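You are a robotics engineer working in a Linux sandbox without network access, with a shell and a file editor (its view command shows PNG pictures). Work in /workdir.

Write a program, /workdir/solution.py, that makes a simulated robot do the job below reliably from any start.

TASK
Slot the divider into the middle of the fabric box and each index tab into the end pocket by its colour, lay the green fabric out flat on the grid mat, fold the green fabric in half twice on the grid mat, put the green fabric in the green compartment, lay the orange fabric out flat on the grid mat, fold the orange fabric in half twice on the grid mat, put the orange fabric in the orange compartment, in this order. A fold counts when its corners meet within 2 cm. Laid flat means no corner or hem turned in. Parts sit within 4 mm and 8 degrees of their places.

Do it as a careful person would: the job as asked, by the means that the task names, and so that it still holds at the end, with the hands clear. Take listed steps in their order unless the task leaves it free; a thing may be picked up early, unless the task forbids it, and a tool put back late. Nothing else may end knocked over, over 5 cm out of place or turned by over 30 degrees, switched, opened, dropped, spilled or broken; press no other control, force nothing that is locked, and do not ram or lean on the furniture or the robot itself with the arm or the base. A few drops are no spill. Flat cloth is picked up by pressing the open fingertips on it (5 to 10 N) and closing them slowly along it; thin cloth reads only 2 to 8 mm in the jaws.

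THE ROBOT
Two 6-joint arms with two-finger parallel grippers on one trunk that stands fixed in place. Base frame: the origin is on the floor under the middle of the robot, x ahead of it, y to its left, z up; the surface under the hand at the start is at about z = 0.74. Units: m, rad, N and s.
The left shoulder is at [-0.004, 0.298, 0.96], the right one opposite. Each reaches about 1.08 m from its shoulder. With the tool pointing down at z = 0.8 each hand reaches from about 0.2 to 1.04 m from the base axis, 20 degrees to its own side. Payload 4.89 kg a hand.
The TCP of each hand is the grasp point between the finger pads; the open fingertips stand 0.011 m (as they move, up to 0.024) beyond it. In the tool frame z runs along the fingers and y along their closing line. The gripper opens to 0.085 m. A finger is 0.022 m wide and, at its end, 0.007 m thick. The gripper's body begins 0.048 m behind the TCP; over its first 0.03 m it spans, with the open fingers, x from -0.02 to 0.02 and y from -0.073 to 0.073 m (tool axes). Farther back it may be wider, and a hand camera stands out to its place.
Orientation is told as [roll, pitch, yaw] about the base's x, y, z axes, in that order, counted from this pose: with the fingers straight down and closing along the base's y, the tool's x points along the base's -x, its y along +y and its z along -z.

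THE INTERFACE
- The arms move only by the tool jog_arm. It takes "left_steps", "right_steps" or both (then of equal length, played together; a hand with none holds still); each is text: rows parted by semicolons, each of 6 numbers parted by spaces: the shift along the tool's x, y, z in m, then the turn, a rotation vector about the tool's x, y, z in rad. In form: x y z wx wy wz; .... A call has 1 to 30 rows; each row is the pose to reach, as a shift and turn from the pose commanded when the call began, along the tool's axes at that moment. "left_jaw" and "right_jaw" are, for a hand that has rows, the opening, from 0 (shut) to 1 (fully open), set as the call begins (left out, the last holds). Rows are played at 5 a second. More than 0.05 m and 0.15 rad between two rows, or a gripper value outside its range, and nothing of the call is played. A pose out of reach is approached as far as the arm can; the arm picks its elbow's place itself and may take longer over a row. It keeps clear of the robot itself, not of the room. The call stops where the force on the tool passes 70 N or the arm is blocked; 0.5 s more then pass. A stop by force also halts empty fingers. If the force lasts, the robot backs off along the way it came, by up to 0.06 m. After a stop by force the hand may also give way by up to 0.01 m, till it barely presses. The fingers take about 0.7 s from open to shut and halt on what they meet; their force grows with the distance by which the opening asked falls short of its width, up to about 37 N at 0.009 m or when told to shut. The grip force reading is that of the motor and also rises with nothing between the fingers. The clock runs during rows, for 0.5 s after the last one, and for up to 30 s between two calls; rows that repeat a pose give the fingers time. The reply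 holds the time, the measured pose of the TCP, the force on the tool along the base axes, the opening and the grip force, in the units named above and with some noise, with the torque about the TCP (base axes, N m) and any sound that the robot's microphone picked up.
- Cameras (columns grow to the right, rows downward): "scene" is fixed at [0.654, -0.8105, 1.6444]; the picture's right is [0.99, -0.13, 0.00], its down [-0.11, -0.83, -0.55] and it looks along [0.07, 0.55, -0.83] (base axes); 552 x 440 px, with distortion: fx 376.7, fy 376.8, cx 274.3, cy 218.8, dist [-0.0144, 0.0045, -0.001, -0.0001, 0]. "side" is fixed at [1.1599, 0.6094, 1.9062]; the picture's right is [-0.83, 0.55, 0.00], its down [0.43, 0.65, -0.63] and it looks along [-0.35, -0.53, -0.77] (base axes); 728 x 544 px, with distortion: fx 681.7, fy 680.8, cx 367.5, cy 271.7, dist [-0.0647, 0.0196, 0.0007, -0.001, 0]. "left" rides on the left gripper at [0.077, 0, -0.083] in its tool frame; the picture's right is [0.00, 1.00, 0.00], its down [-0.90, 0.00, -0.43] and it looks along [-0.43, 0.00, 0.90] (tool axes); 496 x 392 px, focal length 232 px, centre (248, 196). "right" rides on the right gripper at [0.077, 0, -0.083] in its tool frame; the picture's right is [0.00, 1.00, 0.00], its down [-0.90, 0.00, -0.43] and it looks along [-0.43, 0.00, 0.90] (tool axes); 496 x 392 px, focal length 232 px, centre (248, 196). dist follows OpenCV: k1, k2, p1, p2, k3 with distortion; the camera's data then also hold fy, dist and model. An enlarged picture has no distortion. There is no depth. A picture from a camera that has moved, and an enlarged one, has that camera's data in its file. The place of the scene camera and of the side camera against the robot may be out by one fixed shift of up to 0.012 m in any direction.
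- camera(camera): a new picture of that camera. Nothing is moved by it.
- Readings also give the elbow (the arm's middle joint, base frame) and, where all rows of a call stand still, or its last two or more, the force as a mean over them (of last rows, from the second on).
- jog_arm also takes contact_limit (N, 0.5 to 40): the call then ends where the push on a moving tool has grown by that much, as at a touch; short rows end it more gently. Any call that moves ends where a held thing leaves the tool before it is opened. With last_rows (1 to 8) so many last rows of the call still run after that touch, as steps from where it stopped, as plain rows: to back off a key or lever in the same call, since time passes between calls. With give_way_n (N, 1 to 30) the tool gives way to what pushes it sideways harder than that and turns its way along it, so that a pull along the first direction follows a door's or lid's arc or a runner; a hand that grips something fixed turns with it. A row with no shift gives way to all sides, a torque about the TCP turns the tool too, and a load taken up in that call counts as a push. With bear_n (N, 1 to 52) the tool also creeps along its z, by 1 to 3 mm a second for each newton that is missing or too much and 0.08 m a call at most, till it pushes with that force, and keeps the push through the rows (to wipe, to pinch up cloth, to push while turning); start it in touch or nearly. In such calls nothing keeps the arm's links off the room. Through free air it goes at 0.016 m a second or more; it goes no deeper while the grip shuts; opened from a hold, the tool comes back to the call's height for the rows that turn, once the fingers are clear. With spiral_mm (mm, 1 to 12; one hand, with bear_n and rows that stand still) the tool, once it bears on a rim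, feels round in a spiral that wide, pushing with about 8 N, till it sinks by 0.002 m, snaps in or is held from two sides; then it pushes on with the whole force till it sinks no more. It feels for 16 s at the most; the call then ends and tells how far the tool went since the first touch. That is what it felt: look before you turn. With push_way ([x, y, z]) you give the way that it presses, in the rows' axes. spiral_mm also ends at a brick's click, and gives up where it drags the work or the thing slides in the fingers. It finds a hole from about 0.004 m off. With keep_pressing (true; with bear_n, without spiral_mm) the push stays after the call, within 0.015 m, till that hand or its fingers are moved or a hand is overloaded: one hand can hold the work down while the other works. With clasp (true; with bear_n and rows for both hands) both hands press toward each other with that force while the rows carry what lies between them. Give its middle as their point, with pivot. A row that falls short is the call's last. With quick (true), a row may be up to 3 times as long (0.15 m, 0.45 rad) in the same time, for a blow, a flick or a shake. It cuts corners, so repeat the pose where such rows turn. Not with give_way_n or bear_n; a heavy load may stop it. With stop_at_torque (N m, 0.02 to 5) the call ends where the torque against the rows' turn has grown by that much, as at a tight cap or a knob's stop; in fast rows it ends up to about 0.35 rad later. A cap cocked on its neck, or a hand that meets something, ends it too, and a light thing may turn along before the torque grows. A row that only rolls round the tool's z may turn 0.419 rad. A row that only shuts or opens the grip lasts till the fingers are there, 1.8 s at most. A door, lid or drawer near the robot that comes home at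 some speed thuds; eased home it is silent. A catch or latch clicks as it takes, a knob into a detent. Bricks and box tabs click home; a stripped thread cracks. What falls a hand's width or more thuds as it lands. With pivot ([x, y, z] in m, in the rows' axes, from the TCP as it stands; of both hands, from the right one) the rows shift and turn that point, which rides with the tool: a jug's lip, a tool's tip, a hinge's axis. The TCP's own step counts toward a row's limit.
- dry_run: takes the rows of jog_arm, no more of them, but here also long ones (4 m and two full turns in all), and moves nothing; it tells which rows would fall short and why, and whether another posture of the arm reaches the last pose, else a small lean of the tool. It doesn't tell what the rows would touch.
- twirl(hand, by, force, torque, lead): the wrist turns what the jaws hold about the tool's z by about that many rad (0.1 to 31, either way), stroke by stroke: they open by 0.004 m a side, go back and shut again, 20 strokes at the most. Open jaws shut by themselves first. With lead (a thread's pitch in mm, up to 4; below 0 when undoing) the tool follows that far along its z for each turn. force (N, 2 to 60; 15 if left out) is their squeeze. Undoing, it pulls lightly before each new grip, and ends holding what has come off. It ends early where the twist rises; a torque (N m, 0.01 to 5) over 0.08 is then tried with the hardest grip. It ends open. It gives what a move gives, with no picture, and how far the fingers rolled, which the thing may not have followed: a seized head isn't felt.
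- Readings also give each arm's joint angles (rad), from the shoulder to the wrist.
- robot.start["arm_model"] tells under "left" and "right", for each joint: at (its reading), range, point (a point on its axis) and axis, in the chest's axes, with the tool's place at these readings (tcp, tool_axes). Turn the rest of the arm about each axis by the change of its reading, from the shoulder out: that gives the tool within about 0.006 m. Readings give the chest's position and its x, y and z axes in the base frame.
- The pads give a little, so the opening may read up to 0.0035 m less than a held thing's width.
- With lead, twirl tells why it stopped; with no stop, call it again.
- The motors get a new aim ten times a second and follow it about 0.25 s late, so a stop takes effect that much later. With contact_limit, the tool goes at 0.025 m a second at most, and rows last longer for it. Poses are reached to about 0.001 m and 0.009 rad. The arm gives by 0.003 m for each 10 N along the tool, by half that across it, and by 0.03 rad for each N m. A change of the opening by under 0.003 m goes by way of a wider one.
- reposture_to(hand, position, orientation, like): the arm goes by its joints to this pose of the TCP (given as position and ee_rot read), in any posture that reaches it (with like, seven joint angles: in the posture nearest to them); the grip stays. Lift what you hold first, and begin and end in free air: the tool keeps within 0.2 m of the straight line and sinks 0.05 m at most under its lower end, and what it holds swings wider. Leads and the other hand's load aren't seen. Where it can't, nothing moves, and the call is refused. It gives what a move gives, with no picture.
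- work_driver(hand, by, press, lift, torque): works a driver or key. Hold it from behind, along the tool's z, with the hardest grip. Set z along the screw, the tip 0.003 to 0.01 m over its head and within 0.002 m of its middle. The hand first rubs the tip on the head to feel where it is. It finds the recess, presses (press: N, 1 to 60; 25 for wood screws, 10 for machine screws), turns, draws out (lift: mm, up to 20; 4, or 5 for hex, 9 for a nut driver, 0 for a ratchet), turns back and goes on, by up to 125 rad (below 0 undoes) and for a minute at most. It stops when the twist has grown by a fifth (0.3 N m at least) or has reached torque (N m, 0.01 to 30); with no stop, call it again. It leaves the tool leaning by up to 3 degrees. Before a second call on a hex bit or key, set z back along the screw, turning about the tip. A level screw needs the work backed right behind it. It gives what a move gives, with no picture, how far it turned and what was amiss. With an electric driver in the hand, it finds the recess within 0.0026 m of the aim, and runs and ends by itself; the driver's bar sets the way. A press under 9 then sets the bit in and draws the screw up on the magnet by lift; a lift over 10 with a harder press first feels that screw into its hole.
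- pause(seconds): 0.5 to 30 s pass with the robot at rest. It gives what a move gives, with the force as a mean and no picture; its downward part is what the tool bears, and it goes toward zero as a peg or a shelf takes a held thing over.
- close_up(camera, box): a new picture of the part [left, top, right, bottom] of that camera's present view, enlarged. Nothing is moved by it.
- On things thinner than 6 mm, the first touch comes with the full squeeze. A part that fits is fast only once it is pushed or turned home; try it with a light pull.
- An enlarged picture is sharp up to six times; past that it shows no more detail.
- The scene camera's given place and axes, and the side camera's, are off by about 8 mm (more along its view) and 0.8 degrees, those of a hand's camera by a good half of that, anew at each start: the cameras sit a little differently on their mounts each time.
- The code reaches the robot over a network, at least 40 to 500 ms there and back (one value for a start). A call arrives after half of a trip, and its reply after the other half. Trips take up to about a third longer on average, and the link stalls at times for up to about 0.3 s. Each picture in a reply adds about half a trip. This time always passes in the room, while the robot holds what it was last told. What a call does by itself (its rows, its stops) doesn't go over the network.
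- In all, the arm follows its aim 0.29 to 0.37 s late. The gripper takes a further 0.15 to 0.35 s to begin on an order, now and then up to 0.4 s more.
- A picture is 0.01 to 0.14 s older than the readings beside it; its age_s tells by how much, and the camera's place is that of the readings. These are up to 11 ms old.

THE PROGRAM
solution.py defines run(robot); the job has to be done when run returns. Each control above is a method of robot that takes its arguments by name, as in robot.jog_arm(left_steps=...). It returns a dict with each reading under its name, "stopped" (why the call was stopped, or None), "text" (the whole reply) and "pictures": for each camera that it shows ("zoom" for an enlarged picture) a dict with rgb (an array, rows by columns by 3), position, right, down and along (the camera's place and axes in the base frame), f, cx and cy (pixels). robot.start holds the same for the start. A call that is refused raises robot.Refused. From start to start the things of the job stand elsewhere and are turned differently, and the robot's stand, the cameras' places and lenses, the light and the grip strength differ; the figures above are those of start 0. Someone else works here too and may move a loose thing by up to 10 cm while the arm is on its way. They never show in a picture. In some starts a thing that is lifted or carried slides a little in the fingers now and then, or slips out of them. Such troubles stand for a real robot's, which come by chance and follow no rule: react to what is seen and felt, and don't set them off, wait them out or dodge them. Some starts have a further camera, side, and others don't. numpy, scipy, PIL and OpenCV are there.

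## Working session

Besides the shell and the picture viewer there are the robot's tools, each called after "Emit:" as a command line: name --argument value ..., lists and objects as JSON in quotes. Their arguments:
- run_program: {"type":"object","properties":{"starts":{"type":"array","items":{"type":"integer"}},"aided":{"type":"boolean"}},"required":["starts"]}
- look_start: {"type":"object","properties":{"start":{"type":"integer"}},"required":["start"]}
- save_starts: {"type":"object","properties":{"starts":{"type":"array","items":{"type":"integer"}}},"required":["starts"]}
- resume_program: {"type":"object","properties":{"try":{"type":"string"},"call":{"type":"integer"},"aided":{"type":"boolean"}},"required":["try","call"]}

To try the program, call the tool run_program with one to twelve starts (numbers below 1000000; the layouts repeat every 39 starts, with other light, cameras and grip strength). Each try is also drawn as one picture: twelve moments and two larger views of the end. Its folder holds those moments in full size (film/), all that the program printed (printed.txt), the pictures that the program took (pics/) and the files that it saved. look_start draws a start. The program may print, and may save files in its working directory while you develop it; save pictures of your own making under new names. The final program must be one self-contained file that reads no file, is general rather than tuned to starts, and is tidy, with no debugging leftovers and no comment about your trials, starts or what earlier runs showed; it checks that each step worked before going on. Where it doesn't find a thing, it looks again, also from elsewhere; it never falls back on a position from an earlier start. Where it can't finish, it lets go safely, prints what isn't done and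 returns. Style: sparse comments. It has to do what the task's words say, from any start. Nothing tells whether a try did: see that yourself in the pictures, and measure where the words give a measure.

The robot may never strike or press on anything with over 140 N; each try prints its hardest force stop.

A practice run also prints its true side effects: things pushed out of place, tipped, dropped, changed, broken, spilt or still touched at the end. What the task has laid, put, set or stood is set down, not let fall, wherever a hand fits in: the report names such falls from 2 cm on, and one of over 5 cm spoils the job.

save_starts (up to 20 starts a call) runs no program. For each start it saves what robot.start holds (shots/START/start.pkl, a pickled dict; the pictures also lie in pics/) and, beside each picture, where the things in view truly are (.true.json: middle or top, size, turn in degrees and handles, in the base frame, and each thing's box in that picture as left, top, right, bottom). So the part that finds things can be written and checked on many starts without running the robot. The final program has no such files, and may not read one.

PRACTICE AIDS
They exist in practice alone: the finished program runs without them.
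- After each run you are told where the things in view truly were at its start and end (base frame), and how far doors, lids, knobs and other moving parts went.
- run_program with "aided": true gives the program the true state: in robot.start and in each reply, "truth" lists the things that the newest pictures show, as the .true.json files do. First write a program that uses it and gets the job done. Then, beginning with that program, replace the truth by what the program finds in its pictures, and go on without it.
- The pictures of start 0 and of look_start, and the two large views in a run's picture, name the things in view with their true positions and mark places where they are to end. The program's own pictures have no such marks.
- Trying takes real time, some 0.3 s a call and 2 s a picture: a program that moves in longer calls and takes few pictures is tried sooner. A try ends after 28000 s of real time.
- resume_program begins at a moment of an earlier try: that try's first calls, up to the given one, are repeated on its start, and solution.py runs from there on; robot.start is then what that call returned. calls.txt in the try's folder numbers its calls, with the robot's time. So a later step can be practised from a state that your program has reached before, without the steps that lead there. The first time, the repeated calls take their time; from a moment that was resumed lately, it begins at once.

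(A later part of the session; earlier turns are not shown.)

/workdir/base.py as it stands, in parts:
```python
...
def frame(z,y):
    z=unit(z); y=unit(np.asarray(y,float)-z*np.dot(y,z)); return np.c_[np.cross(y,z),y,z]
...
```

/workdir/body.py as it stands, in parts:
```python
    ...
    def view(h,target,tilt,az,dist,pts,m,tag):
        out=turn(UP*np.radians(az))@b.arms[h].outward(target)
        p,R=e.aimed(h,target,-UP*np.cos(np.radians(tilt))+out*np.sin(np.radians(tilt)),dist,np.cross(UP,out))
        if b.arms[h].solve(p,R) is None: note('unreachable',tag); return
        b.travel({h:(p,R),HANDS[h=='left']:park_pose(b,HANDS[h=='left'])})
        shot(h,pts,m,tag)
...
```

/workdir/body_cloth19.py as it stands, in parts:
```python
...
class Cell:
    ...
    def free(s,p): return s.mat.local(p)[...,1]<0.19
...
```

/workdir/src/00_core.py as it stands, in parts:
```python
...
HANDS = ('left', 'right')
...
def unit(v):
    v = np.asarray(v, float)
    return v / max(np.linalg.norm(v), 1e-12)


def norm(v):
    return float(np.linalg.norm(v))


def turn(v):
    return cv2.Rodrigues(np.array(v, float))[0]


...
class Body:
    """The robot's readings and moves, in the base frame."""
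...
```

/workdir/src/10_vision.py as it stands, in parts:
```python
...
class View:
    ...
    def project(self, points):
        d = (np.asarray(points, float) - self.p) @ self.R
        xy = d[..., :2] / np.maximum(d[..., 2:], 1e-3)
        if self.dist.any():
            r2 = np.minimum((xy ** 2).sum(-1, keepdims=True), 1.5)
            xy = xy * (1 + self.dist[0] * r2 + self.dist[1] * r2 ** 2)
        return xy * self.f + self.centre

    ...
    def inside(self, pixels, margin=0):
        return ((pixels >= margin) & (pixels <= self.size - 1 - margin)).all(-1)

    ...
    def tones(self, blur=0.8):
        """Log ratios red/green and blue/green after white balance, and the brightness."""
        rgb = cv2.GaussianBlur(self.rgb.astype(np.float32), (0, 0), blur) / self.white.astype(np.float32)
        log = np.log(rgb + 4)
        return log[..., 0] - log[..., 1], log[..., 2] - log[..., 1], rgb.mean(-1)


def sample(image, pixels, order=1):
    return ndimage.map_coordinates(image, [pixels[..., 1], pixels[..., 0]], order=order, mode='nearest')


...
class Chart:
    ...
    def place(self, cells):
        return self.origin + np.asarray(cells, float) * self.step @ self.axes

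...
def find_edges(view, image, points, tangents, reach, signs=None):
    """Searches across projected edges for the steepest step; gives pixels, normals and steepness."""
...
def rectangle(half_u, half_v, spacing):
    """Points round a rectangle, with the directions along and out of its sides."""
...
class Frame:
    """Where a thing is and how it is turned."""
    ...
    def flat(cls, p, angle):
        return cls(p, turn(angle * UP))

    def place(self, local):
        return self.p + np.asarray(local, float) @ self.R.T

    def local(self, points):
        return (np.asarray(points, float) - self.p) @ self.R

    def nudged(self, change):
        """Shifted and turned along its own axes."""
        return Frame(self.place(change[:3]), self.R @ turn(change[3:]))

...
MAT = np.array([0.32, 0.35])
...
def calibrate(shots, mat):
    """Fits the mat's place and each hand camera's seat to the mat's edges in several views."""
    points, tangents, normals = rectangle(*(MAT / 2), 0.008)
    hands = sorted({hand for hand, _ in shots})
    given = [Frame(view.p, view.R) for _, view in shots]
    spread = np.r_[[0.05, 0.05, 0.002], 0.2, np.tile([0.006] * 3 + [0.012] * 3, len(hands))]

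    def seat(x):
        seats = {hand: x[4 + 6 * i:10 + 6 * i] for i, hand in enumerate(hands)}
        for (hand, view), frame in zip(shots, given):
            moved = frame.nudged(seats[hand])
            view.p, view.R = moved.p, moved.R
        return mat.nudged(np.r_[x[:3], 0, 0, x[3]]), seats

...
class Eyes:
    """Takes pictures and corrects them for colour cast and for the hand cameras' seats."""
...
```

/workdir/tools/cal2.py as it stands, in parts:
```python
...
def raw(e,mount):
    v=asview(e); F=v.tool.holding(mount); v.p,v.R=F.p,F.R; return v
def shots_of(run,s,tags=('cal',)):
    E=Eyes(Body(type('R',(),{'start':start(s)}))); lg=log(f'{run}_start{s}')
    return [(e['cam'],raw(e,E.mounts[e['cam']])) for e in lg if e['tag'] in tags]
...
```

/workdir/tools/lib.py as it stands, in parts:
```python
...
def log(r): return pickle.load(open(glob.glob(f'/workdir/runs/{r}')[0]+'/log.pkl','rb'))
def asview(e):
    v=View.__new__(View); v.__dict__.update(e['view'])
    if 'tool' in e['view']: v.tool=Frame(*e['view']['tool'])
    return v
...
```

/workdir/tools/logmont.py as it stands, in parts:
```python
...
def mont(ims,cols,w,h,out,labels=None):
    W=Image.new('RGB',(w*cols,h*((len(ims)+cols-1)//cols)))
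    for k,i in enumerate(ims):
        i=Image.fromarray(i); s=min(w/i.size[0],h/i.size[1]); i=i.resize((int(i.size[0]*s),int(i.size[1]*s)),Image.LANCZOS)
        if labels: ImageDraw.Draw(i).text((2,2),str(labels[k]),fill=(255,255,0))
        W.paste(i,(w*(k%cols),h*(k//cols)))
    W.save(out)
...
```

View /workdir/view/a.png

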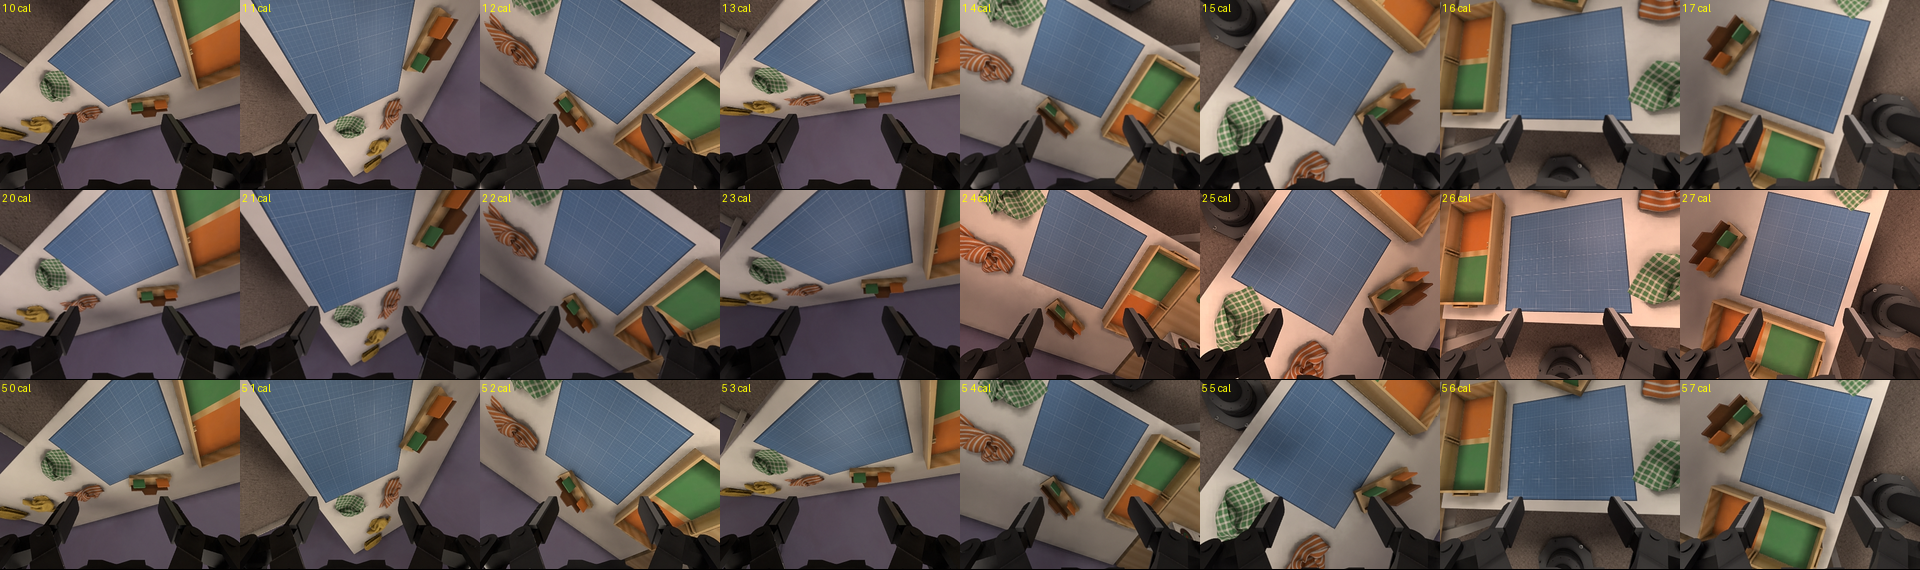

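```bash
cd /workdir/tools; cat > cal3.py <<'E'
from cal2 import *
import warnings; warnings.simplefilter('ignore')
def run(s,free,hand):
    shots=[(h,v) for h,v in shots_of('020',s) if h==hand]
    for h,v in shots: v.white=shots[-1][1].white
    mat=Frame.flat([.725,-.226,.74],np.radians(-9))
    points,tangents,normals=rectangle(*(MAT/2),0.008)
    given=[Frame(v.p,v.R) for _,v in shots]; f0=shots[0][1].f.copy(); c0=shots[0][1].centre.copy()
    g=lambda k,n:[free.get(k,1e-7)]*n
    spread=np.r_[g('mat',2),g('z',1),g('tilt',2),g('mat',1),[.006]*3,[.012]*3,g('size',2),g('f',2),g('c',2),g('k',2),g('W',3)]
    def seat(x):
        for (h,v),F in zip(shots,given):
            m=F.nudged(x[6:12]); v.p,v.R=m.p,turn(x[20:23])@m.R; v.f=f0*(1+x[14:16]); v.centre=c0+x[16:18]; v.dist=np.r_[x[18:20],0,0,0]
        return mat.nudged(x[:6])
    def pts(x): return points+normals*[x[12],x[13],0]
    def misses(x):
        pl=seat(x).place(pts(x)); return [((v.project(pl[k])-f)*a).sum(1) for (h,v),(k,f,a) in zip(shots,edges)]
    x=np.zeros(len(spread)); tones=[(v.tones(),np.sqrt(v.rgb[...,0].astype(np.float32))) for _,v in shots]
    for reach in(24,12,6,3,2):
        now,edges=seat(x),[]
        for (_,v),((red,blue,bright),image) in zip(shots,tones):
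            found,across,steep=find_edges(v,image,now.place(pts(x)),tangents@now.R.T,reach,normals@now.R.T)
            keep=(steep>.1)&(sample(blue-red,found-6*across)>.2)&(np.abs(sample(blue-red,found+5*across))<.15); edges.append((keep,found[keep],across[keep]))
        x=least_squares(lambda x:np.r_[np.concatenate(misses(x)),.2*x/spread],x,x_scale=spread,loss='soft_l1',f_scale=reach/5,max_nfev=20).x
    return x,np.median(np.abs(np.concatenate(misses(x))))
for free in({},{'mat':.02},{'mat':.02,'z':.01},{'mat':.02,'f':.02,'c':4,'k':.05},{'mat':.02,'W':.01},{'W':.01},{'mat':.02,'tilt':.01}):
    print(free)
    for s in(1,3,11):
      for hand in HANDS:
        x,r=run(s,free,hand); print(s,hand[0],'%.3f'%r,(x[:6]*1000).round(1),(x[6:12]*1000).round(1),(x[14:16]*1000).round(0),x[16:20].round(2),(x[20:]*1000).round(1))
E
python3 cal3.py
```

```text
{}
1 l 0.168 [ 0.  0. -0.  0. -0.  0.] [-0.9  1.3  2.6  2.9 -1.5 -0.9] [ 0. -0.] [-0. -0. -0. -0.] [-0.  0. -0.]
1 r 0.547 [-0.  0. -0.  0.  0.  0.] [-0.4  0.7 -2.5 -0.3 -5.8 -3.1] [ 0. -0.] [ 0. -0. -0. -0.] [-0. -0. -0.]
3 l 0.133 [ 0. -0.  0. -0. -0.  0.] [ 0.3 -0.1 -7.9  5.   5.9 -2.2] [ 0. -0.] [-0.  0.  0. -0.] [ 0.  0. -0.]
3 r 0.712 [ 0.  0.  0.  0. -0.  0.] [  3.    3.2 -13.7   6.3   0.1  -7.3] [0. 0.] [ 0.  0. -0. -0.] [-0.  0. -0.]
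11 l 0.171 [-0.  0. -0.  0.  0. -0.] [-0.3 -3.2 -6.2  1.7 -0.2  2.2] [-0.  0.] [-0. -0.  0.  0.] [-0. -0.  0.]
11 r 0.835 [-0. -0. -0. -0.  0. -0.] [ -3.5  -2.1  -6.5 -11.1  -2.3  -2.6] [-0. -0.] [-0. -0. -0. -0.] [ 0. -0.  0.]
{'mat': 0.02}
1 l 0.047 [ 0.9  1.1  0.  -0.  -0.   2.1] [ 0.1  2.3  2.8  4.7 -1.1 -1.1] [-0.  0.] [-0.  0.  0. -0.] [ 0.  0. -0.]
1 r 0.105 [-1.2  0.9 -0.   0.  -0.  -8. ] [-3.5  1.1 -2.4  0.4 -0.4  7.7] [ 0. -0.] [-0. -0.  0.  0.] [-0.  0. -0.]
3 l 0.038 [ 0.8 -0.5 -0.  -0.  -0.   1.3] [ 1.1 -0.6 -7.   3.2  4.6 -3.5] [-0. -0.] [-0.  0.  0.  0.] [0. 0. 0.]
3 r 0.068 [ 1.1  1.7 -0.   0.  -0.  -4.6] [ -0.4  -1.4 -14.1  -4.9   5.9  -0.7] [ 0. -0.] [-0. -0. -0. -0.] [-0. -0.  0.]
11 l 0.036 [-1.1  0.5 -0.  -0.   0.   0.2] [-1.5 -2.8 -7.3  3.7  2.2  2.2] [-0. -0.] [-0. -0. -0.  0.] [ 0. -0. -0.]
11 r 0.081 [-1.4 -1.7 -0.  -0.   0.  -4.3] [-0.9  3.6 -5.3  3.3 -8.2  1.7] [ 0. -0.] [-0. -0. -0. -0.] [ 0. -0. -0.]
{'mat': 0.02, 'z': 0.01}
1 l 0.027 [ 0.6  1.5  0.9 -0.  -0.   1.6] [ 0.5  3.   2.1  5.3 -1.7 -1. ] [-0. -0.] [-0.  0.  0.  0.] [ 0.  0. -0.]
1 r 0.090 [-0.8  1.1 -2.   0.  -0.  -8. ] [-3.4  1.2 -0.3  0.7 -0.6  7.7] [ 0. -0.] [-0.  0.  0.  0.] [-0.  0. -0.]
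3 l 0.038 [ 0.8 -0.5 -0.1 -0.  -0.   1.4] [ 1.  -0.6 -6.9  3.2  4.7 -3.5] [-0. -0.] [-0.  0.  0.  0.] [0. 0. 0.]
3 r 0.049 [ 1.3  1.8 -1.2  0.  -0.  -4.3] [ -0.3  -1.4 -12.9  -4.7   5.8  -1. ] [ 0. -0.] [-0. -0. -0. -0.] [-0.  0.  0.]
11 l 0.035 [-1.1  0.5 -0.  -0.   0.   0.2] [-1.5 -2.8 -7.3  3.7  2.3  2.2] [-0. -0.] [-0. -0. -0.  0.] [ 0. -0. -0.]
11 r 0.064 [-1.1 -1.5 -2.1 -0.   0.  -3.4] [-0.7  3.6 -3.1  3.6 -8.1  0.7] [ 0. -0.] [-0. -0.  0.  0.] [ 0. -0. -0.]
{'mat': 0.02, 'f': 0.02, 'c': 4, 'k': 0.05}
1 l 0.041 [ 0.8  1.2  0.  -0.  -0.   1.9] [ 0.2  2.5  2.   1.2 -2.4 -1.4] [2. 2.] [-0.29  0.95 -0.    0.  ] [ 0.  0. -0.]
1 r 0.082 [-1.1  0.9 -0.   0.  -0.  -6.2] [-3.8  0.7  1.  -1.1 -0.6  6. ] [-11. -11.] [-0.4   0.1   0.   -0.01] [-0.  0. -0.]
3 l 0.039 [ 0.8 -0.5  0.  -0.  -0.   1.4] [ 1.  -0.5 -6.4  3.1  4.6 -3.5] [-1. -2.] [-0.04  0.05 -0.    0.  ] [ 0. -0.  0.]
3 r 0.048 [ 1.1  1.7 -0.   0.   0.  -4.8] [ -0.7  -1.9 -14.3  -3.9   4.9  -0.7] [1. 1.] [-0.5  -0.65 -0.    0.  ] [-0. -0.  0.]
11 l 0.032 [-1.1  0.4  0.  -0.   0.   0.1] [-1.4 -2.8 -6.7  3.6  0.9  1.9] [-1. -1.] [-0.36  0.01 -0.    0.  ] [ 0. -0. -0.]
11 r 0.059 [-1.4 -1.7 -0.  -0.   0.  -3.7] [-1.   2.8 -3.5  3.8 -8.5  1. ] [-5. -5.] [-0.25 -0.65  0.   -0.  ] [ 0. -0. -0.]
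{'mat': 0.02, 'W': 0.01}
1 l 0.047 [ 0.2  1.2  0.  -0.  -0.   0.2] [ 0.1  2.1  2.4  3.9 -1.4 -0.3] [-0.  0.] [-0.  0. -0. -0.] [ 0.4  1.4 -1. ]
1 r 0.107 [ -1.2  -0.3  -0.   -0.    0.  -20.6] [-4.6  1.2 -2.5  0.6 -0.4 17.6] [ 0. -0.] [-0.  0.  0.  0.] [-2.4  0.3 -3.1]
3 l 0.032 [ 0.8 -0.1 -0.   0.   0.   2.4] [ 1.  -0.6 -7.2  3.   4.7 -3.7] [-0. -0.] [-0.  0.  0.  0.] [0.6 0.2 0.9]
3 r 0.062 [ 1.2  1.6 -0.   0.  -0.  -0.9] [ -0.   -1.6 -14.1  -5.2   5.7  -1.8] [ 0. -0.] [-0. -0. -0. -0.] [-0.5 -0.3  2.6]
11 l 0.036 [-1.2  0.3 -0.   0.   0.  -1.5] [-1.1 -2.7 -7.3  4.   1.8  1.7] [-0. -0.] [-0. -0. -0.  0.] [ 0.2 -0.4 -1.7]
11 r 0.065 [ -0.6  -1.7  -0.   -0.    0.  -10.1] [-1.5  3.5 -5.1  3.2 -7.8  5.6] [ 0. -0.] [-0. -0. -0. -0.] [-0.1 -1.9 -1.8]
{'W': 0.01}
1 l 0.082 [ 0.  0.  0. -0.  0. -0.] [-0.6  2.   2.7  4.1  0.6 -0.9] [0. 0.] [-0.  0. -0. -0.] [-1.5  1.5 -3.2]
1 r 0.157 [-0.  0. -0. -0. -0. -0.] [-3.1  0.5 -2.4 -1.1  0.3  3.5] [-0. -0.] [-0.  0.  0.  0.] [-2.8 -2.4  3.3]
3 l 0.054 [ 0. -0.  0.  0.  0.  0.] [ 1.2 -0.7 -7.7  2.1  4.1 -2.5] [-0.  0.] [-0. -0. -0. -0.] [ 1.2  1.6 -0.2]
3 r 0.120 [ 0.  0. -0. -0.  0. -0.] [  0.2  -1.5 -14.6  -5.3   5.5  -3.4] [0. 0.] [-0. -0. -0. -0.] [-3.2  2.8  1.6]
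11 l 0.055 [-0.  0. -0. -0. -0. -0.] [-0.9 -2.4 -6.4  5.4  1.6  0.7] [ 0. -0.] [-0.  0.  0.  0.] [-0.8 -2.7 -0.9]
11 r 0.132 [-0. -0. -0.  0. -0.  0.] [-0.6  3.1 -4.9  2.4 -7.9 -0.9] [ 0. -0.] [-0. -0. -0. -0.] [ 2.9 -3.8  2.2]
{'mat': 0.02, 'tilt': 0.01}
1 l 0.045 [ 0.7  1.2  0.  -0.4 -2.4  0.6] [ 0.   1.9  2.5  3.6 -1.5  0.6] [-0.  0.] [-0.  0.  0. -0.] [ 0.  0. -0.]
1 r 0.113 [ -1.2   0.7  -0.    2.1   0.2 -12.8] [-3.6  1.2 -2.4  0.7 -1.2 12.7] [ 0. -0.] [-0. -0.  0.  0.] [-0.  0. -0.]
3 l 0.036 [ 0.8 -0.4 -0.  -0.4 -0.4  1.4] [ 1.  -0.7 -7.1  3.   4.7 -3.5] [-0. -0.] [-0.  0.  0.  0.] [0. 0. 0.]
3 r 0.061 [ 1.1  1.6 -0.   1.6  0.4 -8.8] [ -0.6  -1.3 -14.1  -4.7   5.4   3.6] [ 0. -0.] [-0. -0. -0. -0.] [ 0. -0.  0.]
11 l 0.034 [-1.1  0.5  0.  -0.3  0.9  1.1] [-1.5 -2.7 -7.2  4.   2.5  1.1] [-0. -0.] [-0.  0. -0.  0.] [ 0.  0. -0.]
11 r 0.080 [-1.3 -1.7 -0.  -0.3  2.6 -7. ] [-1.2  3.3 -5.3  2.6 -8.   4.4] [ 0. -0.] [-0. -0. -0. -0.] [-0. -0. -0.]
```

```bash
cd /workdir; cat > src/20_solids.py <<'E'


# ---------------------------------------------------------------- seeing the box, the divider and the tabs

TONES = {'wood': (0.2, -0.4), 'green': (-0.55, -0.38), 'orange': (0.55, -0.72), 'brown': (0.44, -0.45)}
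MATERIALS = list(TONES)


class Shape:
    """A thing made of blocks; each is a material, two opposite corners and how far its top is drawn in along x."""

    def __init__(self, blocks, spacing):
        self.materials = np.array([MATERIALS.index(block[0]) for block in blocks])
        self.corners, normals, points, tangents = [], [], [], []
        for _, a, b, taper in blocks:
            corners = np.array(list(itertools.product(*np.sort([a, b], axis=0).T)))
            corners[1::2, 0] += taper * np.array([1, 1, -1, -1])
            slope = taper / abs(b[2] - a[2])
            normals.append([[-1, 0, slope], [1, 0, slope], [0, -1, 0], [0, 1, 0], [0, 0, -1], [0, 0, 1]])
            self.corners.append(corners)
            for start, end in ((corners[i], corners[i + k]) for i in range(8) for k in (1, 2, 4) if not i & k):
                length = norm(end - start)
                inset = min(length / 2, 0.005)
                for s in np.linspace(inset, length - inset, 1 + int((length - 2 * inset) / spacing)):
                    points.append(start + s * unit(end - start))
                    tangents.append(unit(end - start))
        self.corners, self.normals, self.points, self.tangents = map(np.array, (self.corners, normals, points, tangents))
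        self.offsets = np.einsum('bfk,bck->bfc', self.normals, self.corners).max(2)
        self.corners = self.corners.reshape(-1, 3)

    def cast(self, origin, rays):
        """How far each ray goes till it meets the thing, and the material that it meets."""
        slopes = (rays @ self.normals.reshape(-1, 3).T).reshape((-1,) + self.offsets.shape) + 1e-12
        depths = (self.offsets - self.normals @ origin) / slopes
        enter, leave = np.where(slopes < 0, depths, 0.0).max(2), np.where(slopes > 0, depths, np.inf).min(2)
        enter[enter >= leave] = np.inf
        return enter.min(1), self.materials[enter.argmin(1)]


def box_shape():
    blocks = [('wood', (-0.174, -0.09, 0.0), (0.174, 0.09, 0.0055), 0)]
    for k, colour in ((-1, 'green'), (1, 'orange')):
        blocks += [(colour, (0.009 * k, -0.084, 0.0), (0.168 * k, 0.084, 0.006), 0),
                   ('wood', (0.168 * k, -0.09, 0.0), (0.174 * k, 0.09, 0.05), 0),
                   ('wood', (-0.174, 0.084 * k, 0.0), (0.174, 0.09 * k, 0.05), 0),
                   ('wood', (0.174 * k, -0.03, 0.019), (0.1835 * k, 0.03, 0.043), 0),
                   ('wood', (-0.009, 0.076 * k, 0.0), (0.009, 0.084 * k, 0.048), 0)]
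    return Shape(blocks, 0.005)


BOX = box_shape()
DIVIDER = Shape([('brown', (-0.082, -0.003, 0.0), (0.082, 0.003, 0.044), 0), ('brown', (-0.035, -0.003, 0.044), (0.035, 0.003, 0.066), 0.008)], 0.003)
TABS = {colour: Shape([(colour, (-0.025, -0.002, 0.0), (0.025, 0.002, 0.056), 0)], 0.002) for colour in ('green', 'orange')}


def seen_at(view, pixels, scene):
    """The depth and the material at each pixel for a list of (shape, frame); the material is -1 where none of them is."""
    rays = view.rays(pixels)
    depths, materials = np.array([shape.cast(frame.local(view.p), rays @ frame.R) for shape, frame in scene]).transpose(1, 0, 2)
    nearest = depths.argmin(0), np.arange(len(rays))
    return depths[nearest], np.where(np.isfinite(depths[nearest]), materials[nearest], -1).astype(int)
E
cat > tools/geo.py <<'E'
from cal2 import *
import warnings; warnings.simplefilter('ignore')
def calibrated(run,s):
    """all hand views of a run, with per-hand seats"""
    E=Eyes(Body(type('R',(),{'start':start(s)}))); lg=log(f'{run}_start{s}'); out=[]; seats={}
    for h in HANDS:
        shots=[(h,raw(e,E.mounts[h])) for e in lg if e['tag']=='cal' and e['cam']==h]
        if not shots: continue
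        for _,v in shots: v.white=shots[-1][1].white
        m,st=calibrate(shots,Frame.flat([.725,-.226,.74],np.radians(-9))); seats.update(st)
    for e in lg:
        if e['cam'] in seats:
            v=raw(e,E.mounts[e['cam']]); F=Frame(v.p,v.R).nudged(seats[e['cam']]); v.p,v.R=F.p,F.R
        else: v=asview(e)
        v.tag,v.cam,v.read=e['tag'],e['cam'],e['read']; out.append(v)
    return out
BOXF=Frame.flat([.805,.055,.74],np.radians(-9))
def wire(v,scene,k=2,hidden=False):
    im=cv2.resize(v.rgb,None,fx=k,fy=k,interpolation=cv2.INTER_CUBIC); im=np.clip(im*(200/np.percentile(im,95)),0,255).astype(np.uint8)
    for sh,F in scene:
        P=F.place(sh.points); px=v.project(P); d,_=seen_at(v,px,scene)
        ok=v.inside(px)&(hidden|(d>np.linalg.norm(P-v.p,axis=1)-.001))
        for x,y in (px[ok]+.5)*k-.5: cv2.circle(im,(int(round(x)),int(round(y))),1,(0,255,255),-1)
    return im
E
sed -i 's/spread = np.r_\[\[0.05, 0.05, 0.002\]/spread = np.r_[[0.05, 0.05, 0.00003]/' src/10_vision.py
cd tools; cat > t1.py <<'E'
from geo import *
V=calibrated('020',0); ks=[12,15,16,25,28,31]
mont([wire(V[k],[(BOX,BOXF)]) for k in ks],3,640,506,'../view/a.png',ks)
E
python3 t1.py
```

```text
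(no output)
```

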